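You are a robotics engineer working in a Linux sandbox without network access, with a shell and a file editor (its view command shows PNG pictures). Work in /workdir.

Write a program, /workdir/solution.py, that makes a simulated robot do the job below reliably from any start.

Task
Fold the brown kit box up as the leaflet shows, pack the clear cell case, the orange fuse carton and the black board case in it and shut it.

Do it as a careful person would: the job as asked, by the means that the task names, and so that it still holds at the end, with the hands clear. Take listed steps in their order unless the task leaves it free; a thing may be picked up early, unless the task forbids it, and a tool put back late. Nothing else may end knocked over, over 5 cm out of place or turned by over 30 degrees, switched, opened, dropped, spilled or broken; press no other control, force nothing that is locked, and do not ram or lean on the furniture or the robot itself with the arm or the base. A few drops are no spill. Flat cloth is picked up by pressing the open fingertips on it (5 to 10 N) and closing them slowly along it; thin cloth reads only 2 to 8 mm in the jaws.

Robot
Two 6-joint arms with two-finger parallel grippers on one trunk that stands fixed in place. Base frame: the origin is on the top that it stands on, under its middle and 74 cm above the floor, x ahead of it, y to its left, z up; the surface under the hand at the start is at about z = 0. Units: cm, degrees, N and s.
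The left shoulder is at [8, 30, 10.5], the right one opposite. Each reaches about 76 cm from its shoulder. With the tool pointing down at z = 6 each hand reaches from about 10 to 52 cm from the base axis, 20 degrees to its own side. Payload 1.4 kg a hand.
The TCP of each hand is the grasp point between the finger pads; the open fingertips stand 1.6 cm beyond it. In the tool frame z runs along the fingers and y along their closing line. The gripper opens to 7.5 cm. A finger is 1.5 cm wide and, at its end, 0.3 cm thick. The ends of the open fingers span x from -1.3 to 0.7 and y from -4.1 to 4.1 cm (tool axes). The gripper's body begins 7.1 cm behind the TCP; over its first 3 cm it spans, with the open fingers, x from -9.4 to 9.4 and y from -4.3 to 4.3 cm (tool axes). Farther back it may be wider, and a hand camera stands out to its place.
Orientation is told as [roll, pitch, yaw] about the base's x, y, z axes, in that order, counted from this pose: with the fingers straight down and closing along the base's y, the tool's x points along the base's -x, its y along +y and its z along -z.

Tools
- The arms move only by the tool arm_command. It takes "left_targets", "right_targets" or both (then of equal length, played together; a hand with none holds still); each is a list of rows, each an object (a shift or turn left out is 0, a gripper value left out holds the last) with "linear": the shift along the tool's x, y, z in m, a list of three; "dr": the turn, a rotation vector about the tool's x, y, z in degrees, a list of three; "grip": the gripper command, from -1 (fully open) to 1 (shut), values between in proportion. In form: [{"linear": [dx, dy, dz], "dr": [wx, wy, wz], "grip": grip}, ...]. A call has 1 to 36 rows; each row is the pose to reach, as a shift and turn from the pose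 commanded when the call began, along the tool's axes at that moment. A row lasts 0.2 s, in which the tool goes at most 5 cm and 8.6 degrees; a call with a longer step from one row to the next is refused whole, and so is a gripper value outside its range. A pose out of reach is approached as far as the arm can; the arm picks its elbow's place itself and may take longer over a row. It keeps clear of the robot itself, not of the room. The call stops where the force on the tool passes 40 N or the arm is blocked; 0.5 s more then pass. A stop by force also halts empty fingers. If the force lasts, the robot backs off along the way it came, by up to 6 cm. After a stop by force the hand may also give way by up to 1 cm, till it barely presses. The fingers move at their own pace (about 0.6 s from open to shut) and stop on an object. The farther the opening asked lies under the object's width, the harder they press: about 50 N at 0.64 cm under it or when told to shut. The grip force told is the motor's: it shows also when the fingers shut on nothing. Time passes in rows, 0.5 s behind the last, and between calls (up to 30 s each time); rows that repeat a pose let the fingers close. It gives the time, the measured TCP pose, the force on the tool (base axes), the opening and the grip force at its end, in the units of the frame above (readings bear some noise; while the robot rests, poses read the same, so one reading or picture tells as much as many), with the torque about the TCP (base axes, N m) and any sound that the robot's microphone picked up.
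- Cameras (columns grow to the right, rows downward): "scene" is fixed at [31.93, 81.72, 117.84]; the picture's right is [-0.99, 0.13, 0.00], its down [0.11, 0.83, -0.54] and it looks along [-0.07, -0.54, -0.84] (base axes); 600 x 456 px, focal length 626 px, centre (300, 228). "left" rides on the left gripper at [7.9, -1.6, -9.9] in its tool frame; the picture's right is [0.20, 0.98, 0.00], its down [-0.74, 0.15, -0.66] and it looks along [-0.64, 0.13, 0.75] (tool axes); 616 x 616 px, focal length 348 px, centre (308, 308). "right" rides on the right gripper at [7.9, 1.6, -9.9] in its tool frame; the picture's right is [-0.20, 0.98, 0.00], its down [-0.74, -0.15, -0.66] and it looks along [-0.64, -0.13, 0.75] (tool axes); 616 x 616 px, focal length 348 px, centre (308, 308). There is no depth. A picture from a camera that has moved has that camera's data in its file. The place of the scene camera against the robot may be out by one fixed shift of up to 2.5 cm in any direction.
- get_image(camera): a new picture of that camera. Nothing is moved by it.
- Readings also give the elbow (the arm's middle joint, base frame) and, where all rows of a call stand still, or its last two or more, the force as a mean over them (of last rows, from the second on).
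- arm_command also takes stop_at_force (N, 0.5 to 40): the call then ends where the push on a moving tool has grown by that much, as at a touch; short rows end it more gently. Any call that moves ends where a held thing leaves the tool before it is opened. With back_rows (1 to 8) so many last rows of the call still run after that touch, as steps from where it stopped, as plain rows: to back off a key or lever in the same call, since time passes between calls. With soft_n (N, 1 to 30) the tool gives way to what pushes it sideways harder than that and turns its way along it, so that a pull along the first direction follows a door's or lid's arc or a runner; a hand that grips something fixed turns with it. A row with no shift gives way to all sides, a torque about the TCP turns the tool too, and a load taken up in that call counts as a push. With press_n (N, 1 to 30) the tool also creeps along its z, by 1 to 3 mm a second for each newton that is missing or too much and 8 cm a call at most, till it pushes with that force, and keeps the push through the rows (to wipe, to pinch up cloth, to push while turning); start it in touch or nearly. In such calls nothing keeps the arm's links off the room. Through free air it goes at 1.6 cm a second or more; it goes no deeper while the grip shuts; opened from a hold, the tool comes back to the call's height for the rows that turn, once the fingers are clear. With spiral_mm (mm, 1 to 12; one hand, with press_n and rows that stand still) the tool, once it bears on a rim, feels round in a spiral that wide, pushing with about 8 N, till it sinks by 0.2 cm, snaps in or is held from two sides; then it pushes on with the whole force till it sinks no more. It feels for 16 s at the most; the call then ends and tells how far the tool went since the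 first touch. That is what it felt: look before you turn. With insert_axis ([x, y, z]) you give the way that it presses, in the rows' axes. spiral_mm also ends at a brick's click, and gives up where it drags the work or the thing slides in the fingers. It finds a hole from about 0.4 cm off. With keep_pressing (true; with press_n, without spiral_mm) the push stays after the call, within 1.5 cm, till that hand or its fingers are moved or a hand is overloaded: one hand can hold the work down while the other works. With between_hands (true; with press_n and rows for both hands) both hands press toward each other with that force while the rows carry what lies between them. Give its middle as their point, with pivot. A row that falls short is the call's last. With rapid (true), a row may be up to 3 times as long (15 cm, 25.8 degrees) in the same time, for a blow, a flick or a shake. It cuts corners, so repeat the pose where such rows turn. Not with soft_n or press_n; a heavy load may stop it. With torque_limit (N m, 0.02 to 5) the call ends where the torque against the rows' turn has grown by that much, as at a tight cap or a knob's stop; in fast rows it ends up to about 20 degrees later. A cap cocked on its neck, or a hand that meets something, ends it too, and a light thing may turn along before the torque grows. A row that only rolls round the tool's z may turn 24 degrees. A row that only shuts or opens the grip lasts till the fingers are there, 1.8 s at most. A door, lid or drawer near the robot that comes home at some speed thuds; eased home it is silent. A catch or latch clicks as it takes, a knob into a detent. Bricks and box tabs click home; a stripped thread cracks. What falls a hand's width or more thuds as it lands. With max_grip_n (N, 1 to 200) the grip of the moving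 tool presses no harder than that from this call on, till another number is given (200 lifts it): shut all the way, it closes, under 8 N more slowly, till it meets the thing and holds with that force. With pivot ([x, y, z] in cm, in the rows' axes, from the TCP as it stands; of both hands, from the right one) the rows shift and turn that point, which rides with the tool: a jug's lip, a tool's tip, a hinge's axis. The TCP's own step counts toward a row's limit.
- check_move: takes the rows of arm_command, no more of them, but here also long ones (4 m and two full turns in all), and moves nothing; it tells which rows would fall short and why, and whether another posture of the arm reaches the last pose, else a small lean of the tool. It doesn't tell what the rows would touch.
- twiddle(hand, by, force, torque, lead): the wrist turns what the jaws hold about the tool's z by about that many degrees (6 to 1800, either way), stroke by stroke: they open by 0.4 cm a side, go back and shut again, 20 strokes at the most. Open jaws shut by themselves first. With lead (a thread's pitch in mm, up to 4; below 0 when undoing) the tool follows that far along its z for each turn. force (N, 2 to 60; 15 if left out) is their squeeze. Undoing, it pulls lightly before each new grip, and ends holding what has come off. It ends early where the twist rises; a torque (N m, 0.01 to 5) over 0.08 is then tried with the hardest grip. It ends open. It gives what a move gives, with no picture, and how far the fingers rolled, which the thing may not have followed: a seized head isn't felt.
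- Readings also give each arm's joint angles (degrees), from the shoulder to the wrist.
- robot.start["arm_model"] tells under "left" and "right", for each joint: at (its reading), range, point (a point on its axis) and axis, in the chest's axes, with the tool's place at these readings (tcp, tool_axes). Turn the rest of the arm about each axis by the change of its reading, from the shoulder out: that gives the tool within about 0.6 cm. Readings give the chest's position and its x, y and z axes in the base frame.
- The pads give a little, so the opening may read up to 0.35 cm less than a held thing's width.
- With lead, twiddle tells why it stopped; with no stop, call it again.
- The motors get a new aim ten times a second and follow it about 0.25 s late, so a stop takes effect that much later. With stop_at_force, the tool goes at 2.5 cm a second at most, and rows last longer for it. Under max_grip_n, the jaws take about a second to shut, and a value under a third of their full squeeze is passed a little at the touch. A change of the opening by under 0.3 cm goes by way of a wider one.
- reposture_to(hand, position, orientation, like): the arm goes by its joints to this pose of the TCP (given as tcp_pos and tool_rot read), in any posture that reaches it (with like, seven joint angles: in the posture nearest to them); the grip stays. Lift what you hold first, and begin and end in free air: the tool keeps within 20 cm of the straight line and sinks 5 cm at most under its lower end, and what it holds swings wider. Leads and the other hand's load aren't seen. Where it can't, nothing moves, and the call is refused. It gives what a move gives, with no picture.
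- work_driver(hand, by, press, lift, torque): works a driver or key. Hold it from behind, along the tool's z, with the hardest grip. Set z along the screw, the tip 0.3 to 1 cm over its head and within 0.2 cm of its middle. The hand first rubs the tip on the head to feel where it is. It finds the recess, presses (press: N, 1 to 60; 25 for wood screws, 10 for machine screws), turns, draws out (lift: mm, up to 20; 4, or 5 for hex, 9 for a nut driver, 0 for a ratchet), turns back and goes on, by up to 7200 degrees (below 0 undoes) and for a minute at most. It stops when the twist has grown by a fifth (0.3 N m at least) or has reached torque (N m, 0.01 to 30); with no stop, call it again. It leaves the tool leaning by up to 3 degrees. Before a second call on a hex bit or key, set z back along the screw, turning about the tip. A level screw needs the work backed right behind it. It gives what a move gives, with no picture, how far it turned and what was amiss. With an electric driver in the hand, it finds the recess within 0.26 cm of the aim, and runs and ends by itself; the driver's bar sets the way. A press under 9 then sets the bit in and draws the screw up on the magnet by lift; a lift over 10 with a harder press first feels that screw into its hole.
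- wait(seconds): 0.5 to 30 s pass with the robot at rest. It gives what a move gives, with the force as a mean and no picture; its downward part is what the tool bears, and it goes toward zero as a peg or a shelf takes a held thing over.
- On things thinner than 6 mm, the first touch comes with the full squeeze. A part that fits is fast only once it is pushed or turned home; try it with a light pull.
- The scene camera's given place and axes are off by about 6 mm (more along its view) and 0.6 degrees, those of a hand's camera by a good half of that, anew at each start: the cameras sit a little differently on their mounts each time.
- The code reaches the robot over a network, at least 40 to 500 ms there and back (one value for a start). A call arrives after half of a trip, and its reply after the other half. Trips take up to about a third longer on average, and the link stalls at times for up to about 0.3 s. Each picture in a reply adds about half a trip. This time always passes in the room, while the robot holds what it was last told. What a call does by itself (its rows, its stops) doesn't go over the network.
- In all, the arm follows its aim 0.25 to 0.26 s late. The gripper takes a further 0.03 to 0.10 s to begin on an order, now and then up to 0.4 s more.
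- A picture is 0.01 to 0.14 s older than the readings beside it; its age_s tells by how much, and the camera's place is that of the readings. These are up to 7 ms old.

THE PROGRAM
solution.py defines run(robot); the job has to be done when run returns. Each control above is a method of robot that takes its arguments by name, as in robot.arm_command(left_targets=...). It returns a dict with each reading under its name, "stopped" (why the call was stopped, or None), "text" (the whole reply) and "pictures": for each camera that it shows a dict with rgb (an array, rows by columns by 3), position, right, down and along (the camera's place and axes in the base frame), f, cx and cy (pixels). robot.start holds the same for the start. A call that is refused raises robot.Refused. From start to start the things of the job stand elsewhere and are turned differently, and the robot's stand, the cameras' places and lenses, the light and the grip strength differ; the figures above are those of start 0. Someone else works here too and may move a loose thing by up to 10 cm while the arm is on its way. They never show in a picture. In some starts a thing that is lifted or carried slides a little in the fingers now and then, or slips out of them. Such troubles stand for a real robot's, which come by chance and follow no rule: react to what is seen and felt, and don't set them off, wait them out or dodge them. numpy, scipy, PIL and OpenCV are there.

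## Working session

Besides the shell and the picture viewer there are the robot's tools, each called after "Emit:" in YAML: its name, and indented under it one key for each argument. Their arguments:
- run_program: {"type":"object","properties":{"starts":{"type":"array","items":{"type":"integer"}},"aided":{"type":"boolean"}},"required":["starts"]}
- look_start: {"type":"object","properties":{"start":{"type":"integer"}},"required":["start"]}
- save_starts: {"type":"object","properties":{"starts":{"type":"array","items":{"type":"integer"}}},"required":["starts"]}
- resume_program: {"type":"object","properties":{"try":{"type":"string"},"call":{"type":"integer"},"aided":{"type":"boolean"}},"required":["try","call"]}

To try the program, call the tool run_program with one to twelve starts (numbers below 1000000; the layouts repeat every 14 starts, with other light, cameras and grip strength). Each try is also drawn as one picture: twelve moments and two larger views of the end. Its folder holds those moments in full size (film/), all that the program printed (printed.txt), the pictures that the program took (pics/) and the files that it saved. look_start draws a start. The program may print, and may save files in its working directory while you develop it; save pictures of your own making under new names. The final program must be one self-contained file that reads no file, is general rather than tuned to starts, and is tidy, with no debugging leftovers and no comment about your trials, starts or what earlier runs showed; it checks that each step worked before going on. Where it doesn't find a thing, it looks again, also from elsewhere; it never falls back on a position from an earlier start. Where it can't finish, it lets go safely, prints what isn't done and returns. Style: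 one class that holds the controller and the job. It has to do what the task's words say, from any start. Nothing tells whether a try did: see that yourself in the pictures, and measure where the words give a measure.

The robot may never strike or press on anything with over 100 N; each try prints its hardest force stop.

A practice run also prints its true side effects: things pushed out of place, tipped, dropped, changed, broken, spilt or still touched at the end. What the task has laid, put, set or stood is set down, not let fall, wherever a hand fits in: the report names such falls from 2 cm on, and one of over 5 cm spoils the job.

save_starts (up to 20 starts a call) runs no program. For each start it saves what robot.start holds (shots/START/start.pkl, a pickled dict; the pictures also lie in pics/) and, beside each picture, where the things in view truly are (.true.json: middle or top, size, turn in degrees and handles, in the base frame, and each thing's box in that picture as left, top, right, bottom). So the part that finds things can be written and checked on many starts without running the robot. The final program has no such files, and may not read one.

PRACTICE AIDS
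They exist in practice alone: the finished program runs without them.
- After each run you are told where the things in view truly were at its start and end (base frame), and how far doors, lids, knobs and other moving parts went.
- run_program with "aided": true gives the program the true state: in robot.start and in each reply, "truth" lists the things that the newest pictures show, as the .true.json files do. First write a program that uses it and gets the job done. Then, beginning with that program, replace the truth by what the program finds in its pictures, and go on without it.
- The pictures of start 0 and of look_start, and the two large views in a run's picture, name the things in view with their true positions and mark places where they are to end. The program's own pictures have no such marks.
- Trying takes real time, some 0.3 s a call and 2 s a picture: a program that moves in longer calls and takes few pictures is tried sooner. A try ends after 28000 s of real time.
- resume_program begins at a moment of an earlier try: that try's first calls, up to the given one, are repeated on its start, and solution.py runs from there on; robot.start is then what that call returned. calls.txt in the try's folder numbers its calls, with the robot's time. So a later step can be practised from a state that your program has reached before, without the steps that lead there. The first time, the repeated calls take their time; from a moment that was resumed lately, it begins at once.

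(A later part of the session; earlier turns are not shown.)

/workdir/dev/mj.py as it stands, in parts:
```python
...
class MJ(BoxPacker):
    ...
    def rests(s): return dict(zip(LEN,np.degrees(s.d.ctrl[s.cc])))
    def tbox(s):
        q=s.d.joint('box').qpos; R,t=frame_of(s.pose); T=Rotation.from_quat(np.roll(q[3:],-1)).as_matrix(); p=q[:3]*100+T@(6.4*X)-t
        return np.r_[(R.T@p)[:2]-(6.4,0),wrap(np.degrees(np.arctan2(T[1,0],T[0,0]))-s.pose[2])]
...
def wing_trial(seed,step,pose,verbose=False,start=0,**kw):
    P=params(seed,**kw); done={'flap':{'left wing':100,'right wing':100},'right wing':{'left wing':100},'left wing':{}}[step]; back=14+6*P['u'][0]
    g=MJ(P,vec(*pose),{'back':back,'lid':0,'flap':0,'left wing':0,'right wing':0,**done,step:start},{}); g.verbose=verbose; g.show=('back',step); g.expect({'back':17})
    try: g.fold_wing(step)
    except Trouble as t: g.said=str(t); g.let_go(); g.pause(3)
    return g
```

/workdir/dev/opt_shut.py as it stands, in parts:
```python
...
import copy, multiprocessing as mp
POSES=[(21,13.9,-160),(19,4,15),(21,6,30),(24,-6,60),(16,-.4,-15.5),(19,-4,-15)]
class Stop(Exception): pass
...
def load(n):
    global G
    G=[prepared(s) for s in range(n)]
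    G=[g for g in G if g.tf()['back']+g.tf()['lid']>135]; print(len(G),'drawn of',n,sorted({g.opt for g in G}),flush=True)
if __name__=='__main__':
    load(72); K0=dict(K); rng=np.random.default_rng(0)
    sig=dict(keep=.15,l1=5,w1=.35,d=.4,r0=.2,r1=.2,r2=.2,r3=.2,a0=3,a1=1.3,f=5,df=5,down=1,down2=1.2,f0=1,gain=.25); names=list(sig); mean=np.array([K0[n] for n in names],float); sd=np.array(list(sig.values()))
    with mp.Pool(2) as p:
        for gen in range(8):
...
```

```bash
cd /workdir; cat src/50_job.py; cat src/10_motion.py
```

```text
    # ------------------------------------------------------------ the steps
    def take(self, step, press=True):
        """Brings the box to a good place for a step, has one hand hold it there and takes the other to its start."""
        plan = self.bring(step, self.options(step), self.best_plan)
        holder, hold = OTHER[plan.hand], plan.holds[0]
        near = eased(hold, Z) if press else lid_press(hold, self.folds['back'] + 7)
        self.park(plan.hand)
        self.travel(holder, placed([eased(near, 2.2 * Z * press + Z * (not press))], self.pose)[0])
        self.confirm_box(holder)
        self.work({holder: [near]}, 1.5, max_grip_n=30)
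        if press:
            self.work({holder: [eased(hold), hold]}, .4)
        start = next(iter(plan.stages.values()))[0]
        self.travel(plan.hand, placed([start], self.pose)[0])
        self.confirm_box(plan.hand)
        self.work({plan.hand: [start]}, max_grip_n=30)
        self.begun = True
        return plan.hand, plan.stages, plan.holds

    def finish(self, step, hand, sure=False):
        """Lets the box go and looks at what the step has done."""
        self.expect(outcomes(step)[0])
        self.rise(OTHER[hand], 6.5)
        try:
            self.park(OTHER[hand])
        except Trouble:
            self.park_both()
        self.inspect(hand, outcomes(step)[:1 if sure else None])

    def slipped(self, hand):
        """Whether a finger has shot past the edge that it pushes against."""
        return self.lag(hand, unit(self.aim[hand].force * vec(1, 1, 0)))[0] < -2.2

    def lift_edge(self, hand, ways):
        """Lifts a side's edge with more and more force till it is high enough; tells whether the finger has stayed on it."""
        low = self.here(hand).tip[2]
        for way in ways:
            if self.slipped(hand) or self.here(hand).tip[2] > low + 1.45:
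                break
            self.work({hand: [way]}, .2)
        return not self.slipped(hand)

    def prise(self, hand, stages, bent):
        """Bites into a flat side's edge and lifts it; once the crease is bent a little, the next bite gets under the edge."""
        for _ in range(5):
            self.work({hand: stages['down'][:1]}, 1.5)
            self.work({hand: stages['down'][1:]}, .5)
            self.work({hand: stages['bite']}, .5)
            lifted = self.lift_edge(hand, stages['lift'])
            if bent:
                return
            if lifted:
                bent = True
                self.pause(2)
            self.work({hand: stages['let go']}, 1.5)
        raise Trouble('the finger slips off the edge')

    def fold_side(self, step):
        for hand in HANDS:
            self.calibrate(hand, 3)
        hand, stages, _ = self.take(step)
        if self.folds[step] < 25:
            self.prise(hand, stages, self.folds[step] > 6)
        else:
            self.work({hand: stages['down'][:2]}, 1.5)
        self.work({hand: stages['sweep'][:1] if self.folds[step] < 55 else [eased(stages['sweep'][0])]}, .5)
        self.follow(hand, stages['sweep'][1:], 14)
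        self.pause(7)
        self.work({hand: stages['back']}, 1)
        self.finish(step, hand)

    def fold_ear(self, step):
        hand, stages, _ = self.take(step)
        self.work({hand: stages['down']})
        self.work({hand: stages['sweep']}, .6)
        self.pause(5)
        self.work({hand: stages['back'] + stages['square']}, 1)
        self.finish(step, hand)

    def start_crease(self, step):
        """Tips the box by a side, so that the table bends the front's or the back's crease and leaves it a little raised."""
        end, angle, seconds = (-1, 28, 3) if 'front' in step else (1, 46, 4)
        _, hand, stages, needed = self.bring(step, self.tip_options(end, angle), self.tip_plan)
        self.park(OTHER[hand], needed)
        self.travel(hand, placed(stages['down'], self.pose)[0])
        self.confirm_box(hand)
        self.begun = True
        self.work({hand: stages['down']})
        self.work({hand: stages['tip'][:1] * 2}, max_grip_n=200)
        self.work({hand: stages['tip']})
        self.pause(seconds)
        self.work({hand: stages['tip'][::-1]})
        self.work({hand: stages['down'][::-1]})
        self.loosen(vec(.8, .8, 2.5))
        self.inspect(hand, outcomes(step))

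    def fold_front(self, step):
        """Raises the front wall, rolls its inner wall over the ears and pushes the tabs into their slots."""
        hand, stages, _ = self.take(step)
        if 'under' in stages:
            self.work({hand: stages['under']}, .5)
            self.work({hand: stages['raise']}, 1)
            self.work({hand: stages['pinch']})
            self.work({hand: stages['bend']}, .7)
            self.pause(2)
            self.work({hand: stages['leave']})
        if 'roll' in stages:
            self.work({hand: stages['behind']})
            self.work({hand: stages['roll']}, .7)
            self.follow(hand, stages['tuck'], 12, .6)
            self.pause(2)
        else:
            self.work({hand: stages['inside']}, 1)
        self.work({hand: stages['near']}, .5)
        self.work({hand: stages['clinch']}, .5, max_grip_n=200)
        for way in stages['latch']:
            if self.clicks < 2:
                self.work({hand: [way] * 2}, .5)
        self.work({hand: stages['off']}, .5)
        self.finish(step, hand, sure=self.clicks > 0)

    def fold_wing(self, step):
        """Folds a wing or the flap up: it rides up on a finger as the lid is pressed flat."""
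        hand, stages, (hold,) = self.take(step, press=False)
        self.work({hand: stages['under'][1:]}, .7)
        self.work({OTHER[hand]: [lid_press(hold, self.folds['back'] * k) for k in (1, .5)]}, .6)
        self.work({OTHER[hand]: [eased(hold), hold], hand: stages['meet']}, .6)
        self.follow(hand, stages['sweep'][:4], 9)
        self.follow(hand, stages['sweep'][4:], 16, 1., .7, 3)
        self.pause(4 if step == 'flap' else 6)
        self.work({hand: stages['back']}, 1)
        self.finish(step, hand)

    def raise_back(self, step):
        hand, stages, _ = self.take(step)
        self.work({hand: stages['under'][1:]})
        self.work({hand: stages['raise']}, 1.2)
        self.pause(5)
        self.work({hand: stages['back']}, 1.5)
        self.finish(step, hand)

    def squeeze(self, hand, ways, stopper):
        """Pushes the flap along some ways as hard as that takes, and the stopper as hard against it; gives that force."""
        push, newtons = frame_of(self.pose)[0] @ X, K['f0']
        for way in ways:
            for _ in range(K['tries']):
                self.work({hand: [pushed(way, newtons * X)], OTHER[hand]: [pushed(stopper, -newtons * X)]}, .7)
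                behind, give = np.add(self.lag(hand, push), self.lag(OTHER[hand], -push))
                behind += K['slack'] + (self.here(hand).width - way.width) / 2
                newtons = np.clip(newtons + K['gain'] * behind / give, 0, K['most'])
                if behind < .3:
                    break
        return newtons

    def draw_lid(self, hand, stages, hold, stopper):
        """Draws the lid over; the other hand first holds the box from inside and then goes behind it."""
        holder = OTHER[hand]
        self.work({hand: stages['behind'][1:]})
        self.work({hand: stages['draw']}, 1.)
        self.work({holder: [eased(hold), eased(hold, 2 * Z - hold.axes[:, 2]), slipping_out(hold)]})
        self.expect({'back': 90, 'lid': 41})
        self.park(holder)
        self.follow(hand, stages['swing'], 8, 1.5, .5, 3)
        self.expect({'lid': 64})
        self.travel(holder, placed([standing_off(stopper)], self.pose)[0])
        self.work({holder: [eased(stopper, X), eased(stopper)]}, .6)

    def tuck_flap(self, hand, stages, stopper):
        """Folds the flap under, leads it in behind the front wall and presses the lid home."""
        holder = OTHER[hand]
        self.work({hand: stages['cradle'], holder: [pushed(stopper, -1.5 * X)]}, .5)
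        newtons = self.squeeze(hand, stages['fold'], stopper)
        self.work({hand: [pushed(way, newtons * K['keep'] * X) for way in stages['tuck']], holder: [pushed(stopper, -newtons * K['keep'] * X)]}, .7)
        self.work({hand: stages['press'], holder: [stopper]}, .5)

    def shut_lid(self, step):
        hand, stages, (hold, stopper) = self.take(step)
        self.draw_lid(hand, stages, hold, stopper)
        self.tuck_flap(hand, stages, eased(stopper))
        self.work({OTHER[hand]: [standing_off(stopper)]})
        self.pause(5)
        self.rise(hand, 9)
        self.finish(step, hand)

    def put_away(self, name):
        """Takes a thing to a handy place out of the box's way."""
        for _ in range(3):
            goal = self.parking(name)
            if goal is not None:
                return self.carry(name, goal)
            self.drag(name)
        raise Trouble(f'no hand can carry the {name}')

    def set_aside(self, name):
        if name not in self.items:
            self.find_item(name)
        self.aside.append(name)
        if self.in_the_way(name):
            self.put_away(name)

    def pack(self, name):
        """Brings the box to where a thing, and if it can be those after it, can be put in; then puts that thing in."""
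        def goal(other, pose):
            R, t = frame_of(pose)
            return R @ Y * ITEMS[other].slot + t + pose[2] * Z

        def plan_at(pose, _):
            plan = self.carry_plan(name, goal(name, pose), pose, 9)
            if plan is None or plan.heights.max() > 6:
                return NO_PLAN._replace(room=.35) if plan else NO_PLAN
            later = [self.carry_plan(other, goal(other, pose), pose, 3) for other in self.items if other != name]
            return NO_PLAN._replace(room=.7 + min(plan.room, 1.5) / 3 + .2 * sum(way.heights.max() < 6 for way in later if way))

        def options():
            scores = self.grip_rooms(name, self.items[name], self.pose, OPEN)
            best = np.argsort(np.where(scores > .3, costs - scores, 99), axis=None)[:min(12, (scores > .3).sum())]
            return [Option(HANDS[h], {'down': [eased(chosen(grips, k), slot + up * Z) for up in (5.5, 0)]}, None)
                    for h, k in zip(*np.unravel_index(best, scores.shape))]

        if name not in self.items:
            self.find_item(name)
        slot, (grips, costs) = ITEMS[name].slot * Y, item_grips(name)
        if not self.lies_in_box(name):
            if not options() or self.station('pack', options(), plan_at)[1] is None:
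                self.put_away(name)
            self.bring('pack', options(), plan_at)
        self.carry(name, slot, into_box=True)
        if (np.abs(self.in_box(self.items[name]) - slot) < (2, 1, 14)).all():
            self.packed.append(name)
            del self.items[name]

    # ------------------------------------------------------------ the job
    def recover(self, guesses):
        """Looks at the box anew after a mishap; the guesses tell how the creases that were worked on may stand."""
        self.doubt = loosened(self.doubt, fold_slots(name for name, angle in self.folds.items() if abs(angle) > 5), 4)
        if guesses:
            self.expect(guesses[0])
        self.find_box(guesses[1:])
        if guesses:
            self.inspect(self.nearer_hand(self.pose), [{name: self.folds[name] for name in guesses[0]}] + guesses)

    def achieve(self, step, action, done, tries=6):
        """Repeats a step till it is done; after a mishap it lets go and looks anew."""
        guesses = None
        for attempt in range(tries + 1):
            try:
                if guesses is not None:
                    self.recover(guesses)
                self.begun, guesses, before = False, None, self.folds
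                if done():
                    return
                if attempt < tries:
                    action(step)
            except Trouble as trouble:
                print(f'{step}: {trouble}')
                self.let_go()
                if guesses is None:
                    guesses = [{name: before[name] for name in outcomes(step)[0]}] + outcomes(step) if self.begun else []
        raise Trouble(f'it did not succeed in {tries} tries')

    def steps(self):
        """The steps in their order: name, action, and how to tell that it is done."""
        def beyond(crease, angle):
            return lambda: self.folds[crease] > angle

        for name in ITEMS:
            yield name, self.set_aside, lambda: self.aside.count(name) > 2 or name in self.items and not self.in_the_way(name)
        sides = sorted(('left side', 'right side'), key=lambda step: -self.station(step, self.options(step), self.best_plan)[0])
        for step in sides:
            yield step, self.fold_side, beyond(step, 80)
        near, far = HANDS[::self.mirror]
        for step in (far + ' back ear', far + ' front ear', near + ' front ear', near + ' back ear'):
            yield step, self.fold_ear, beyond(step, 70)
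        yield 'front crease', self.start_crease, beyond('front', 7)
        self.clicks = 0
        yield 'front', self.fold_front, lambda: self.clicks >= 2
        self.expect({'front': 89, 'rim': 84, 'inner': 96}, 1.)
        yield 'back crease', self.start_crease, beyond('back', 8)
        for step in (near + ' wing', far + ' wing'):
            yield step, self.fold_wing, beyond(step, 85)
        yield 'flap', self.fold_wing, beyond('flap', 55)
        yield 'back', self.raise_back, beyond('back', 38)
        for name in ITEMS:
            yield name, self.pack, lambda: name in self.packed
        yield 'shut', self.shut_lid, lambda: self.folds['back'] + self.folds['lid'] > 172

    def do_job(self):
        step = 'survey'
        try:
            self.survey()
            for step, action, done in self.steps():
                self.achieve(step, action, done)
            print('The box is folded, packed and shut.')
        except Trouble as trouble:
            print(f'Not done: the step "{step}" and those after it, because {trouble}.')
            self.let_go()
        with suppress(Trouble):
            self.park_both()


def run(robot):
    BoxPacker(robot).do_job()

class BoxPacker:
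    """Moves the two arms, looks through the cameras and does the job."""

    def __init__(self, robot):
        self.robot, self.readings, self.clicks = robot, robot.start, 0
        self.random = np.random.default_rng(0)
        self.state, self.doubt = USUAL.copy(), np.diag(UNSURE ** 2)
        self.errors = {camera: self.state[SLOTS[camera]] for camera in (*HANDS, 'scene')}
        self.sent = {hand: self.read_angles(hand) for hand in HANDS}       # the joint aims that the robot has
        self.wanted = dict(self.sent)                                      # the joint angles that they are to bring
        self.aim = {hand: self.here(hand) for hand in HANDS}               # the same as ways
        self.trailing = {hand: np.zeros(6) for hand in HANDS}
        self.unsettled = set(HANDS)
        self.tints, self.last_views, self.views = {}, {}, []
< truncated lines 318-373 >
....readings[hand + '_gripper_width'], OPEN))

    def strain(self, hand, q, rows):
        """Degrees by which the soft joints must be led past q to exert the rows' forces."""
        p, R = links(hand, q)
        contact = TIP + (rows.finger * rows.width / 2)[..., None] * Y
        point = p[..., 5, :] + apply(R[..., 5, :, :], contact)
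        return np.degrees(joint_torques(hand, p, R, point, rows.force) / STIFFNESS)

    # ------------------------------------------------------------ room to move
    def room(self, hand, q, width, points=None):
        """Least gap of an arm to the table, the trunk, its own base, the fixed things and some points."""
        middle, radius = balls(hand, q, width), BALLS[:, 4]
        body, own = self.body_room(hand, middle), slice(WRIST, -4)
        gap = np.minimum(body, (middle[..., own, 2] - radius[own]).min(-1))
        for normals, offsets in self.blocks:
            gap = np.minimum(gap, ((middle[..., 4:, :] @ normals.T - offsets).max(-1) - radius[4:]).min(-1))
        if points is not None and len(points):
            gap = np.minimum(gap, gaps(middle[..., WRIST:, :], radius[WRIST:], points, np.zeros(len(points))))
        return gap

    @staticmethod
    def body_room(hand, middle):
        radius, height = BALLS[:, 4], middle[..., 2]
        trunk = np.hypot(middle[..., 0] - .3 + .33 * np.clip(height - 10, 0, 50), middle[..., 1]) - radius
        base = np.minimum(gaps(middle[..., WRIST + 1:, :], radius[WRIST + 1:], middle[..., :5, :], radius[:5]),
                          gaps(middle[..., WRIST + 1:, :], radius[WRIST + 1:], FEET, np.full(len(FEET), 4.3)))
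        shoulder = np.linalg.norm(middle - vec(6, -30 * SIDE[hand], 9.5), axis=-1) - BULK - 6.5
        return np.minimum(np.minimum(trunk - np.interp(height, (4.5, 12.5), (6, 2.5)), shoulder).min(-1), base - .5)

    def rate(self, hand, rows, points=None):
        """How much room (cm) the rows leave, and the arm's balls at them, both as it stands and as it is led."""
        q, reach = self.angles(hand, rows.tip, rows.axes)
        led = q + self.strain(hand, q, rows)
        true = q + self.errors[hand][:6]
        margin = np.minimum(within_limits(led), within_limits(q)) / 3
        stiff = (np.minimum(q[..., 2], led[..., 2]) - 25) / 3
        led_balls = balls(hand, led, rows.width)
        ahead = np.linalg.norm(links(hand, led)[0][..., 5, :] - links(hand, q)[0][..., 5, :], axis=-1)
        room = np.min([margin, stiff, reach * 5, 14 - ahead, self.room(hand, true, rows.width, points),
                       self.body_room(hand, led_balls)], 0)
        return room, np.stack([balls(hand, true, rows.width), led_balls])

    def arms_apart(self, hand, q, width):
        other = OTHER[hand]
        others = balls(other, np.array([self.wanted[other], self.sent[other]]), self.aim[other].width).reshape(-1, 3)
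        return gaps(balls(hand, q, width), BULK, others, np.tile(BULK, 2)) - .5

    def free_room(self, hand, q, width, points):
        """The room that an arm has in free air, also from the other arm."""
        true = q + self.errors[hand][:6]
        return np.min([self.room(hand, true, width, points), balls(hand, true, width)[:, -2:, 2].min(1) - 2,
                       self.arms_apart(hand, q, width)], 0)

    def obstacles(self, but=None, box_pose=None):
        """Points on the standing parts of the box and on the things to pack."""
        points = [item_points(name, pose) for name, pose in self.items.items() if name != but]
        if but != 'box':
            points.append(box_points(self.pose if box_pose is None else box_pose, self.folds))
        points = np.vstack([np.zeros((0, 3))] + points)
        return points[points[:, 2] > .8]

    # ------------------------------------------------------------ moving
    def call(self, control, **arguments):
        try:
            self.readings = control(**arguments)
        except self.robot.Refused as refusal:
            raise Trouble(f'a move was refused ({refusal})') from refusal
        self.clicks += self.readings['text'].count('click')

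    def pause(self, seconds):
        self.call(self.robot.wait, seconds=seconds)

    def rows_for(self, hand, path):
        """A path of joint angles and openings, with as many points between as the robot's rows need."""
        path = np.vstack([np.r_[self.sent[hand], path[0, 6]], path])
        path[1:, :6] = np.clip(path[1:, :6], LIMITS[0] + .7, LIMITS[1] - .7)
        p, R = links(hand, path[:, :6])
        steps = np.linalg.norm(np.diff(p[:, 5], axis=0), axis=1) / 4.2
        turns = np.linalg.norm(spin_of(inverse(R[:-1, 5]) @ R[1:, 5]), axis=1) / 7.5
        counts = np.ceil(np.maximum(np.maximum(steps, turns), .1)).astype(int)
        at = np.concatenate([k + np.arange(1, n + 1) / n for k, n in enumerate(counts)])
        return np.array([np.interp(at, np.arange(len(path)), column) for column in path.T]).T

    def targets_for(self, hand, rows):
        p0, R0 = (field[5] for field in links(hand, self.sent[hand]))
        p, R = (field[:, 5] for field in links(hand, rows[:, :6]))
        return [{'linear': shift.tolist(), 'dr': turn.tolist(), 'grip': float(np.clip(1 - 2 * width / OPEN, -1, 1))}
                for shift, turn, width in zip((p - p0) @ R0 / 100, spin_of(R0.T @ R), rows[:, 6])]

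    def send(self, paths, **options):
        """Plays paths of joint angles and openings for one or both hands."""
        while paths:
            paths = {hand: self.rows_for(hand, path) for hand, path in paths.items()}
            count = min(max(map(len, paths.values())), 22)
            rows = {hand: path[np.minimum(np.arange(count), len(path) - 1)] for hand, path in paths.items()}
            self.call(self.robot.arm_command, **{hand + '_targets': self.targets_for(hand, rows[hand]) for hand in rows}, **options)
            stop, short = self.readings['stopped'], re.findall(SHORT_ROW, self.readings['text'])
            if stop:
                holding = {hand: np.r_[self.sent[hand], self.aim[hand].width][None] for hand in HANDS}
                self.sent = {hand: self.read_angles(hand) for hand in HANDS}
                self.unsettled.update(HANDS)
                if 'left the tool' not in stop:
                    self.give_up(HANDS, stop)
                done = int(re.search(r'row (\d+)', stop)[1]) - 1
                paths = {**holding, **{hand: path[min(done, len(path) - 1):] for hand, path in paths.items()}}
            elif short:
                self.fall_short(rows, short)
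            else:
                self.sent.update({hand: rows[hand][-1, :6] for hand in rows})
                paths = {hand: path[count:] for hand, path in paths.items() if count < len(path)}

    def fall_short(self, rows, reports):
        """Works out where the aims have got to in a call that ended at a pose out of reach."""
        last, missing = int(reports[0][1]), {hand: float(cm) for hand, _, cm in reports}
        for hand in rows:
            before, after = np.vstack([self.sent[hand], rows[hand][:, :6]])[last - 1:last + 1]
            length = np.linalg.norm(links(hand, after)[0][5] - links(hand, before)[0][5])
            self.sent[hand] = after + (before - after) * min(missing.get(hand, 0.) / (length + 1e-6), 1)
        self.unsettled.update(rows)
        self.give_up(rows, 'a pose was out of reach')

    def give_up(self, hands, reason):
        for hand in hands:
            self.wanted[hand], self.aim[hand] = self.read_angles(hand), self.here(hand)
        raise Trouble(reason)

    def lead(self, hand, q):
        """The joint aims that bring the joints to q against their friction."""
        aims = []
        for row in q:
            self.trailing[hand] = np.clip(self.trailing[hand] + (row - self.wanted[hand]) / .15, -1, 1)
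            self.wanted[hand] = row
            aims.append(row + self.trailing[hand] * FRICTION)
        return np.array(aims)

    def move(self, ways, step=2., **options):
        """Takes the fingertips of one or both hands along ways in the robot's frame."""
        paths = {}
        for hand, list_ in ways.items():
            rows = between(self.aim[hand], list_, step)
            self.aim[hand], rows = rows[-1], stacked(rows)
            q = self.angles(hand, rows.tip, rows.axes)[0]
            paths[hand] = np.c_[self.lead(hand, q) + self.strain(hand, q, rows), rows.width]
        self.send(paths, **options)

    def work(self, ways, step=2., **options):
        """The same for ways in the box frame."""
        self.move({hand: placed(list_, self.pose) for hand, list_ in ways.items()}, step, **options)

    def lag(self, hand, push):
        """How many cm the fingertips trail their aim along a push, and how many cm they give to each newton of it."""
        aim, q = self.aim[hand]._replace(force=push), self.wanted[hand]
        give = links(hand, q + self.strain(hand, q, stacked([aim]))[0])[0][5] - links(hand, q)[0][5]
        return (aim.tip - self.here(hand).tip) @ push, give @ push * 1.1

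    def follow(self, hand, ways, most, step=1., slack=SLACK, patience=1):
        """Pushes something along ways in the box frame, with as much more or less force as keeps the fingers on them."""
        extra = 0.
        for way in between(self.aim[hand], placed(ways, self.pose), step, newtons=30):
            newtons = np.linalg.norm(way.force)
            push = way.force / max(newtons, 1e-6)
            for _ in range(patience):
                extra = np.clip(extra, -newtons, most - newtons)
                self.move({hand: [way._replace(force=push * (newtons + extra))]}, .5)
                if not newtons:
                    break
                behind, give = self.lag(hand, push)
                extra += .8 * (behind + slack) / give
                if behind + slack < .35:
                    break

    def rise(self, hand, height):
        """Eases off and takes the fingertips straight up, as far as the other arm allows."""
        ways = [eased(self.aim[hand], up * Z) for up in np.linspace(0, max(height - self.aim[hand].tip[2], 0), 4)]
        gap = self.arms_apart(hand, self.angles(hand, *stacked(ways)[:2])[0], ways[0].width)
        self.move({hand: ways[:np.argmin(np.r_[gap > min(gap[0] - .2, -.3), False])]})

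    def route(self, hand, goal, width):
        """Joint angles that lead to the goal through free air, or None."""
        points, start = self.obstacles(), self.wanted[hand]

        def line(a, b):
            return np.linspace(a, b, int(np.abs((b - a) * SWING).max() / 2.5) + 2)[1:]

        def free_part(q):
            near = np.min([ends[k] - .3 + np.abs((q - end) * SWING).max(1) / 15 for k, end in enumerate((start, goal))], 0)
            return np.argmin(np.r_[self.free_room(hand, q, width, points) > np.minimum(1.5, near), False])

        def grow(tree, toward):
            nearest = min(tree, key=lambda branch: np.abs((branch[-1] - toward) * SWING).sum())
            q = line(nearest[-1], toward)
            count = free_part(q)
            count = count if count == len(q) else count - 2
            if count > 0:
                tree.append(nearest + [q[count - 1]])
            return count == len(q)

        if within_limits(goal) < 0:
            return None
        ends, trees = self.free_room(hand, np.array([start, goal]), width, points), ([[start]], [[goal]])
        met = grow(trees[0], goal)
        for attempt in range(1500):
            if met:
                break
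            first, second = trees[attempt % 2], trees[1 - attempt % 2]
            toward = first[self.random.integers(len(first))][-1] + self.random.normal(size=6) * 12 / SWING - vec(0, 8, 0, 0, 0, 0)
            grow(first, np.clip(toward, LIMITS[0] + vec(5, 35, 25, 5, 20, 3), LIMITS[1] - vec(5, 5, 15, 3, 20, 3)))
            met = grow(second, first[-1][-1])
        if not met:
            return None
        corners, path = trees[0][-1] + trees[1][-1][::-1], [start]
        while len(corners) > 1:
            reach = next((k for k in range(len(corners) - 1, 1, -1)
                          if free_part(line(corners[0], corners[k])) == len(line(corners[0], corners[k]))), 1)
            path.extend(line(corners[0], corners[reach]))
            corners = corners[reach:]
        return np.array(path[1:])

    def travel(self, hand, way):
        """Takes a hand to a pose in the robot's frame by any free route."""
        goal = self.angles(hand, way.tip, way.axes)[0]
        q = self.route(hand, goal, max(way.width, self.aim[hand].width))
        if q is None:
            raise Trouble(f'the {hand} arm has no free way')
        self.aim[hand], q = eased(way), q[::-2][::-1]
        self.send({hand: np.c_[self.lead(hand, q), np.full(len(q), way.width)]})

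    def settle(self, hand):
        """Gives the arm its place anew in so many words, for all other moves only count from the last."""
        q = self.wanted[hand] + np.where(self.wanted[hand] > LIMITS.mean(0), -2, 2)
        p, R = links(hand, q)
        angles = Rotation.from_matrix(R[5] @ DOWN).as_euler('xyz', degrees=True)
        self.call(self.robot.reposture_to, hand=hand, position=p[5].tolist(), orientation=angles.tolist(),
                  like=np.insert(q, 2, 0).tolist())
        self.sent[hand] = self.wanted[hand] = q
        self.aim[hand] = self.way_at(hand, q, self.aim[hand].width)
        self.unsettled.discard(hand)

    def park(self, hand, needed=None):
        """Folds an arm up over its base, turned away from the places that are needed."""
        def room(q):
            return min(gaps(balls(hand, q, OPEN)[2:], BULK[2:], needed, np.full(len(needed), 5.)), self.room(hand, q, OPEN), 3)

        q = PARKED if needed is None else max((PARKED + vec(turn, 0, 0, 0, 0, 0) for turn in (0, -30, 30, -60, -90)), key=room)
        if np.abs(self.wanted[hand] - q).max() > 5:
            self.travel(hand, self.way_at(hand, q, self.aim[hand].width))
        if hand in self.unsettled:
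            self.settle(hand)

    def make_way(self, hand, rows):
        """Parks the other arm where it leaves a hand room for some ways (stacked)."""
        self.park(OTHER[hand], self.rate(hand, rows)[1][0, :, 5:].reshape(-1, 3))

    def park_both(self):
        with suppress(Trouble):
            self.park(HANDS[0])
        for hand in HANDS[::-1]:
            self.park(hand)

    def let_go(self):
        """Has both hands ease off, open where they hold something, and lift clear."""
        for hand in HANDS:
            now, width = eased(self.aim[hand]), self.readings[hand + '_gripper_width']
            if self.readings[hand + '_gripper_force'] > 3 and width > .1:
                now = now._replace(width=min(width + 1.2, OPEN))
            with suppress(Trouble):
                self.move({hand: [now] * 2}, 1.)
        for hand in sorted(HANDS, key=lambda hand: -self.aim[hand].tip[2]):
            with suppress(Trouble):
                self.rise(hand, max(7, min(self.aim[hand].tip[2] + 3, 13)))
```

```bash
cd /workdir; python3 - <<'E'
s=open('dev/opt_shut.py').read()
s=s.replace("POSES=[(21,13.9,-160),(19,4,15),(21,6,30),(24,-6,60),(16,-.4,-15.5),(19,-4,-15)]","POSES=[(21,13.9,-160),(19,4,15),(21,6,30),(24,-6,60)]")
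s=s.replace("load(72)","load(64)").replace("mp.Pool(2)","mp.Pool(1)").replace("700","512")
open('dev/opt_shut.py','w').write(s)
E
OMP_NUM_THREADS=1 OPENBLAS_NUM_THREADS=1 nohup python3 dev/opt_shut.py > /tmp/opt.txt 2>&1 &
sleep 1; cat src/20_plans.py; cat /tmp/m5.py /tmp/m6.py
```

```text
    # ------------------------------------------------------------ choosing hands and postures
    def hold_rooms(self, hand, pose, hold):
        """The usable ways of a hold, the room that each leaves, and the arm's balls at it."""
        R, t = frame_of(pose)
        rows = all_placed(hold.ways, pose)
        q, reach = joint_angles(hand, rows.tip - rows.axes @ TIP, rows.axes)
        usable = np.flatnonzero((within_limits(q) > 0) & (reach > 0))
        room, arm = self.rate(hand, chosen(rows, usable), self.obstacles('box'))
        good = np.flatnonzero(room > -.5)
        usable, room, arm = usable[good], room[good], arm[:, good]
        exit_room, leaving = self.rate(hand, all_placed(chosen(hold.exits, usable), pose))
        room = np.minimum(room, exit_room)
        if len(hold.card):
            room = np.minimum(room, gaps(arm[0, :, 1:-4], BALLS[1:-4, 4], hold.card @ R.T + t, np.full(len(hold.card), hold.margin - 1.2)))
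        return usable, room, np.vstack([arm, leaving[:1]])

    def best_plan(self, pose, options):
        """Of some options, the plan with most room at a pose of the box."""
        R, t = frame_of(pose)
        rated, things = [], self.obstacles('box')
        for option in options:
            room, arm = self.rate(option.hand, stacked(placed(sum(option.stages.values(), []), pose)), things)
            rated.append((min(room.min(), 2 + room.min() / 50), option, arm))
        best, known = NO_PLAN, {}
        for room, (hand, stages, holds_), arm in sorted(rated, key=lambda r: -r[0])[:10]:
            if room <= best.room + .1:
                break
            card, ways = holds_[0].card @ R.T + t, []
            if len(card):
                room = min(room, gaps(arm[0, :, 1:WRIST + 3], BALLS[1:WRIST + 3, 4], card, np.zeros(len(card))).min())
            names = np.repeat(list(stages), [len(stage) for stage in stages.values()])
            for hold in holds_:
                if (id(hold), hand) not in known:
                    known[id(hold), hand] = self.hold_rooms(OTHER[hand], pose, hold)
                usable, held, holder = known[id(hold), hand]
                good = np.flatnonzero(held > best.room)
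                if room <= best.room or not len(good):
                    break
                scores = np.minimum(held[good], 2)
                rows = np.flatnonzero(np.isin(names, hold.stages or names))
                for k, row in [*product((0, 1), rows)] + [(2, rows[-1])] * bool(hold.stages):
                    scores = np.minimum(scores, gaps(holder[k, good, 2:], BULK[2:], arm[min(k, 1), row, 2:], BULK[2:]) - .5)
                    good, scores = good[scores >= min(best.room, scores.max())], scores[scores >= min(best.room, scores.max())]
                scores -= 1.5 * (1 + hold.ways.axes[usable[good], 2, 2])
                room = min(room, scores.max())
                ways.append(chosen(hold.ways, usable[good[scores.argmax()]]))
            if room > best.room and len(ways) == len(holds_):
                best = Plan(room, hand, stages, ways)
        return best

    def reach_room(self, option, poses):
        """The room that some of an option's ways leave at each pose of the box; -9 where there is next to none."""
        hand, ways = option.hand, sum(option.stages.values(), [])
        room, alive = np.full(len(poses), 9.), np.arange(len(poses))
        keys = [ways[k] for k in np.unique(np.linspace(0, len(ways) - 1, 9).round().astype(int))]
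        for way in keys[::4]:
            if len(alive):
                rows = riding(way, poses[alive])
                q, reach = joint_angles(hand, rows.tip - rows.axes @ TIP, rows.axes)
                alive = alive[(within_limits(q - self.errors[hand][:6]) > 0) & (reach > 0)]
        for way in keys[::2] + keys[1::2]:
            if len(alive):
                room[alive] = np.minimum(room[alive], self.rate(hand, riding(way, poses[alive]))[0])
                alive = alive[room[alive] > .3]
        return np.where(np.isin(np.arange(len(poses)), alive), room, -9)

    def is_flat(self):
        """Whether the box has no side yet by which it could be turned."""
        return max(self.folds[hand + ' side'] for hand in HANDS) < 55

    def stations(self, step):
        """Poses to which the box might be brought for a step, the present one first, and how unwelcome each is."""
        now = self.pose
        if self.is_flat():
            usual = BENCH[None] * vec(1, self.mirror, 0) + now[2] * Z
            poses = list(product(np.arange(13., 40, 1.5), np.arange(-36., 37, 1.5), [now[2]]))
        else:
            usual = np.vstack([STATIONS[step], STATIONS[mirrored(step)] * vec(1, -1, -1)])
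            near = np.array(list(product(range(-2, 3), repeat=3))) * GRID
            poses = np.vstack([*(usual[:, None] + near), list(product(range(14, 39, 2), range(-36, 37, 3), range(-180, 180, 15)))])
        poses = np.vstack([now, poses])
        grid, toil, _ = self.box_routes()
        costs = toil[node_at(grid, poses)] / 200
        costs += distance(poses[:, None], usual).min(1) / (30 if self.is_flat() else 15)
        costs += np.clip(-poses[:, 1] * self.mirror / 30, 0, .4)
        costs[0] -= .35
        return poses, costs

    def station(self, step, options, plan_at, least=0.):
        """The worth of the best pose of the box for one of a step's options, and that pose (or None)."""
        poses, costs = self.stations(step)
        card, things = box_points((0, 0, 0), self.folds)[::2], self.obstacles('box') * vec(1, 1, 0)
        best = (-9., None)
        for part in np.split(np.argsort(costs), (70, 300, 1000, 3000)):
            if not len(part) or best[0] > 1.2 - costs[part[0]]:
                break
            part = part[(self.table_room(card, poses[part], things, OVERHANG) > 1.2) | (part == 0)]
            rooms = np.array([self.reach_room(option, poses[part]) for option in options])
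            hopes = np.minimum(rooms.max(0), 1.5) - costs[part]
            for _ in range(12):
                if not len(part) or hopes.max() < best[0] + .1:
                    break
                k = hopes.argmax()
                room = plan_at(poses[part[k]], [options[i] for i in np.flatnonzero(rooms[:, k] > 0)]).room
                if room > least and min(room, 1.5) - costs[part[k]] > best[0]:
                    best = min(room, 1.5) - costs[part[k]], poses[part[k]]
                apart = distance(poses[part], poses[part[k]]) / 5
                hopes -= np.where(apart == 0, 9, np.clip(1.5 - room, .1, 1) * np.maximum(1.5 - apart, 0))
        return best

    def bring(self, step, options, plan_at):
        """Brings the box to where there is room for a step, and gives the plan for it there."""
        self.watch_items()
        for attempt, least in enumerate((0, -.15, -.3, -.5)):
            pose = self.station(step, options, plan_at, least)[1]
            if pose is not None:
                self.shift_box(pose, 2.2 - .4 * attempt)
                plan = plan_at(self.pose, options)
                if plan.room > least - .1:
                    return plan
        raise Trouble('the arms have no room')

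    def options(self, step):
        """The ways in which a step may be done, each with the ways of holding the box meanwhile."""
        def hold(ways, *changes, stages=None, tilt=0., margin=.8, leave=hovering):
            R, t = tipped(1, tilt)
            card, edges = (np.vstack([box_points((0, 0, 0), {**self.folds, **change}, points) for change in changes or [{step: 0}]])
                           @ R.T + t for points in (PANEL_POINTS, PANEL_EDGES))
            clear = np.min([finger_room(eased(ways, up * Z), edges[edges[:, 2] > 1.5]) for up in (0, 2)], 0) > margin
            return Hold(chosen(ways, clear), chosen(leave(ways), clear), card[card[:, 2] > 1.5], margin, stages)

        side, found = SIDE.get(step.split()[0]), []
        rising = [{'back': angle, 'lid': 0} for angle in (50, 90)]
        if step.endswith('side'):
            push = -side * Y
            for spot in (-3, 0, 3):
                hinge = PANELS[step].hinge + spot * X
                held = hold(holds([hinge + span * push for span in (10.5, 13.5, 16.5)], 27, -5 * push))
                found += [({**prise_ways(hinge, push, 3.88, 16, f), **crease_ways(hinge, push, 3.88, 152, f)}, [held]) for f in (1, -1)]
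        elif step.endswith('ear'):
            end = -1 if 'front' in step else 1
            held = hold(holds([(-end * 2, -side * 4), (-end * 2, side * 3), (-9, 0), (13, 4), (13, -4), (19, 0)], 12))
            found = [(ear_ways(side, end, lean, toward, heel), [held])
                     for lean, toward in ((12, 10), (16, 10), (20, -25), (20, 45), (26, 10), (28, -35), (28, 55))
                     for heel in ((65, 85), (35, 85), (0, 85), (-45, 90), (65, 130))]
        elif step == 'front':
            held = hold(holds([(2, -3), (2, 3), (3.5, 0)], 20, -2 * X))
            for f in (1, -1):
                stages = {**chain_ways(vec(-6.4, .6 * f, .15), X, 8.15, f, (14, 32, 50, 70, 90)), **roll_ways(.6 * f, f)}
                first = 'inside' if self.clicks else 'behind' if self.folds['rim'] > 25 else 'under'
                found.append((dict(list(stages.items())[list(stages).index(first):]), [held]))
        elif step.endswith(('wing', 'flap')):
            angle, newtons, spots, spans = (152, 4.5, (X, 2 * X), (6, 8.5, 11)) if side else (106, 6., (-3 * Y, 0, 3 * Y), (5, 6.5))
            push, raised = -PANELS[step].outward, self.folds['back']
            for hinge in (PANELS[step].hinge + spot for spot in spots):
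                held = hold(holds([hinge + span * push for span in spans], 25, -3 * push), tilt=raised)
                found += [(ramp_ways(hinge, push, raised, angle, newtons, roll, sway), [held])
                          for roll in (-90, 0, 90) for sway in (-18, 0, 18)]
        elif step == 'back':
            held = hold(holds([(-1.5, -4), (-1.5, 4), (1, -4), (1, 4)], 16), *rising, {'back': 90, 'lid': 12})
            found = [(back_ways(3 * s, roll * s, sway * s), [held]) for s in (1, -1) for roll in (-90, 0) for sway in (20, 34)]
        elif step == 'shut':
            angle = np.clip(self.folds['back'] + self.folds['lid'] - 10, 47, 90)
            for size, slot, *_ in list(ITEMS.values())[::2]:
                y = -4.5 * np.sign(slot)
                held = hold(holds([(-2.5, 1.2 * slot)], 12, height=size[2] + CARD), *rising, {'back': 90, 'lid': 41},
                            stages=['behind', 'draw'], margin=.15, leave=slipping_out)
                backed = hold(stoppers(y), {'back': 90, 'lid': 64},
                              stages=['cradle', 'fold', 'tuck', 'press'], margin=-.1, leave=standing_off)
                found += [(shut_ways(y, f, sway, start, angle), [held, backed])
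                          for f, sway, start in product((1, -1), (-30, -15, 0, 15, 30), (12, 0, -20))]
        return [Option(hand, *option) for option in found if option[0] for hand in HANDS]

    def tip_options(self, end, angle):
        """The ways of tipping the box by a side over its front or back crease, each with the card that is lifted."""
        card, tilts = box_points((0, 0, 0), self.folds), [tipped(end, a) for a in np.linspace(0, angle, 6)]
        lifted, found = [card[card[:, 0] * end < 6.4] @ T.T + shift for T, shift in tilts], []
        for side, closing, lean in product((1, -1), (1, -1), (0, 12, 24, 36)):
            grip = side_grip(side, 0, closing, -end * lean)
            grip = side_grip(side, end * (4.7 - (finger_end(2.4) @ grip.axes[0] * end).max()), closing, -end * lean)
            held = [Way(T @ grip.tip + shift, T @ grip.axes, 0., -3 * Z * (k > 0)) for k, (T, shift) in enumerate(tilts)]
            found += [Option(hand, {'down': [eased(grip, 4.5 * Z), grip], 'tip': held}, lifted) for hand in HANDS]
        return found

    def tip_plan(self, pose, options):
        """The best of these at a pose of the box; in place of holds it has the points that the other arm must keep off."""
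        R, t = frame_of(pose)
        best = NO_PLAN
        for hand, stages, lifted in options:
            room, arm = self.rate(hand, stacked(placed(stages['down'] + stages['tip'], pose)), self.obstacles('box'))
            if room.min() > best.room:
                swept = [points @ R.T + t for points in lifted]
                room = min(room.min(), 2, *(gaps(middle[1:FINGERS], BALLS[1:FINGERS, 4], points, np.zeros(len(points)))
                                            for middle, points in zip(arm[0, 3:], swept[1:])))
                room -= .15 * (4.7 - abs(stages['down'][1].tip[0]))
                if room > best.room:
                    best = Plan(room, hand, stages, np.vstack(swept + list(arm[0])))
        return best

exec(open('/workdir/dev/load.py').read()); exec(open('/workdir/dev/mj.py').read())
def seq(g,n,keys): return [int(re.search(n+r'=(-?\d+)',l)[1]) for l in g.notes if any(k in l for k in keys)]
def ok(g): F=g.tf(); return F['back']+F['lid']>174 and F['flap']>70
def summ(g):
    F=g.tf()
    return f"{'OK ' if ok(g) else 'BAD'} mu{g.P['mu']:.2f} y{g.P['yield']:.0f} fc{g.P['flap c']:.2f} r0 {g.rest0:.0f} {seq(g,'flap',['cradle','squeeze','tuck','press'])} rest {g.rests()['flap']:.0f} end {F['back']:.0f} {F['lid']:.0f} {F['flap']:.0f} hard{g.hardest:.0f}"
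pick=lambda o:abs(o.stages['draw'][0].axes[1,2])<.3
if __name__=='__main__':
    g=shut_trial(0,(19,4,15),rest=58,err=0,pick=pick); print(*[l[:170] for l in g.notes[8:]],sep='\n')
    for seed in range(12): print(seed,summ(shut_trial(seed,(19,4,15),pick=pick)))
exec(open('/tmp/m5.py').read().split("if __name__")[0])
import multiprocessing as mp
def ok(g):
    l=[l for l in g.notes if 'press' in l]
    if not l: return False
    b,d,f=map(int,re.search(r'back=(\d+) lid=(\d+) flap=(-?\d+)',l[-1]).groups()); return b+d>176 and f>70
def one(a):
    seed,k,kw=a; K.update(k); MJ.plans={kk:v for kk,v in MJ.plans.items() if getattr(MJ,'kk',None)==k}; MJ.kk=k
    kw=dict(kw); pose=kw.pop('pose',(19,4,15)); g=shut_trial(seed,pose,pick=PICK[kw.pop('sway',15)],**kw); return ok(g),g.rests()['flap'],max(seq(g,'flap',['t'])),g.hardest,f'{seed} '+summ(g)
PICK={15:pick,30:lambda o:abs(o.stages['draw'][0].axes[1,2])>.4,0:None}
K0=dict(K)
def batch(k={},n=30,show=0,**kw):
    with mp.Pool(2) as p: R=p.map(one,[(s,{**K0,**k},kw) for s in range(n)],chunksize=n//2)
    o,rest,mx,hard=(np.array([r[i] for r in R]) for i in range(4))
    print(k,kw,f'in {o.sum()}/{n} rest>76: {(rest[o]>76).sum()} maxf {np.percentile(mx,[10,50,90,100])} hard {hard.max():.0f}',flush=True)
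    for r in [r for r in R if not r[0] or r[1]>76][:show]: print('   ',r[4])
```

```bash
cd /workdir; cat > /tmp/w1.py <<'E'
exec(open('/workdir/dev/load.py').read()); exec(open('/workdir/dev/mj.py').read())
def seq(g,n,keys=('t',)): return [int(re.search(n+r'=(-?\d+)',l)[1]) for l in g.notes if any(k in l for k in keys)]
POSE={'left wing':(16,9,23),'right wing':(23.3,30,-50),'flap':(22,16,-105)}
def wkw(seed,step):
    r=np.random.default_rng(seed+77); y=r.uniform(13,45); return {'yield':y,'c':np.interp(y,(13,70),(1.15,1.5)),'flap c':r.uniform(.65,.95),'mu':r.uniform(.55,1.2)}
def wbatch(step,n=16,pose=None,show=0,seeds=None,**kw):
    R=[]
    for s in seeds or range(n):
        g=wing_trial(s,step,pose or POSE[step],**{**wkw(s,step),**kw}); R.append(g)
    rest=np.array([g.rests()[step] for g in R]); print(step,pose or '',kw or '','rest',rest.round().astype(int),'hard',max(round(g.hardest) for g in R),'slide',max(np.abs(g.tbox()[:2]).max() for g in R).round(1),flush=True)
    return R
if __name__=='__main__':
    t=time.time()
    for step in POSE: R=wbatch(step,12); print(time.time()-t)
    print(*R[0].notes,sep='\n')
E
OMP_NUM_THREADS=1 python3 /tmp/w1.py; cat /tmp/opt.txt
```

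```text
left wing   rest [ 93  95  96  97  92  97  97  96 100  99  98  94] hard 28 slide 0.5
21.64047384262085
right wing   rest [93 93 92 51 95 94 90 97  6 95 96 97] hard 29 slide 0.6
40.46368169784546
flap   rest [57 54 64 65 60 55 67 53 60 59 55 60] hard 32 slide 0.5
55.41086173057556
t2 take l [14.8 0. 4.2] e[0. 0. 0.1] F[0. 0. 0.] w0.0 | back=12 flap=-0 box[0.3 0.1 -0.2]
t3 take r [26.9 -0.5 6.1] e[-0. -0. 0.] F[0. 0. 0.] w0.0 | back=12 flap=-0 box[0.3 0.1 -0.2]
t7 under r [24.3 -0.6 0.6] e[0.2 -0.1 -0.1] F[0. -0. 0.] w-0.0 | back=12 flap=-0 box[0.2 0.1 -0.3]
t9 fold_wing l [15.5 0. 1.9] e[0. 0. 0.2] F[-0. 0. 0.] w0.0 | back=12 flap=1 box[0.2 0.1 -0.3]
t12 meet l [15.4 -0.1 0.1] e[-0.2 -0.1 -0.2] F[-3. -1. 24.] w-0.0 r [24.4 -0.6 0.4] e[0.2 -0. -0.2] F[4. 0. 1.] w-0.0 | back=12 flap=36 box[0.2 0.1 -0.3]
t18 sweep f7 r [22.7 -0.5 1.6] e[0.2 -0.5 -0.2] F[6. -1. -2.] w-0.0 | back=12 flap=80 box[0.2 0.1 -0.2]
t29 sweep f16 r [22.2 -0.5 1.7] e[0.2 -0.4 -0.3] F[13. -2. 1.] w-0.1 | back=12 flap=95 box[0.3 0.1 0.1]
t36 back r [23.9 -0. 6.5] e[0. 0. -0.1] F[0. 0. 0.] w0.0 | back=12 flap=57 box[0.3 0.1 0.2]
64 drawn of 64 [(-4.5, 1, 15, 0), (-4.5, 1, 15, 12), (-4.5, 1, 30, -20), (4.5, 1, 30, 0)]
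```

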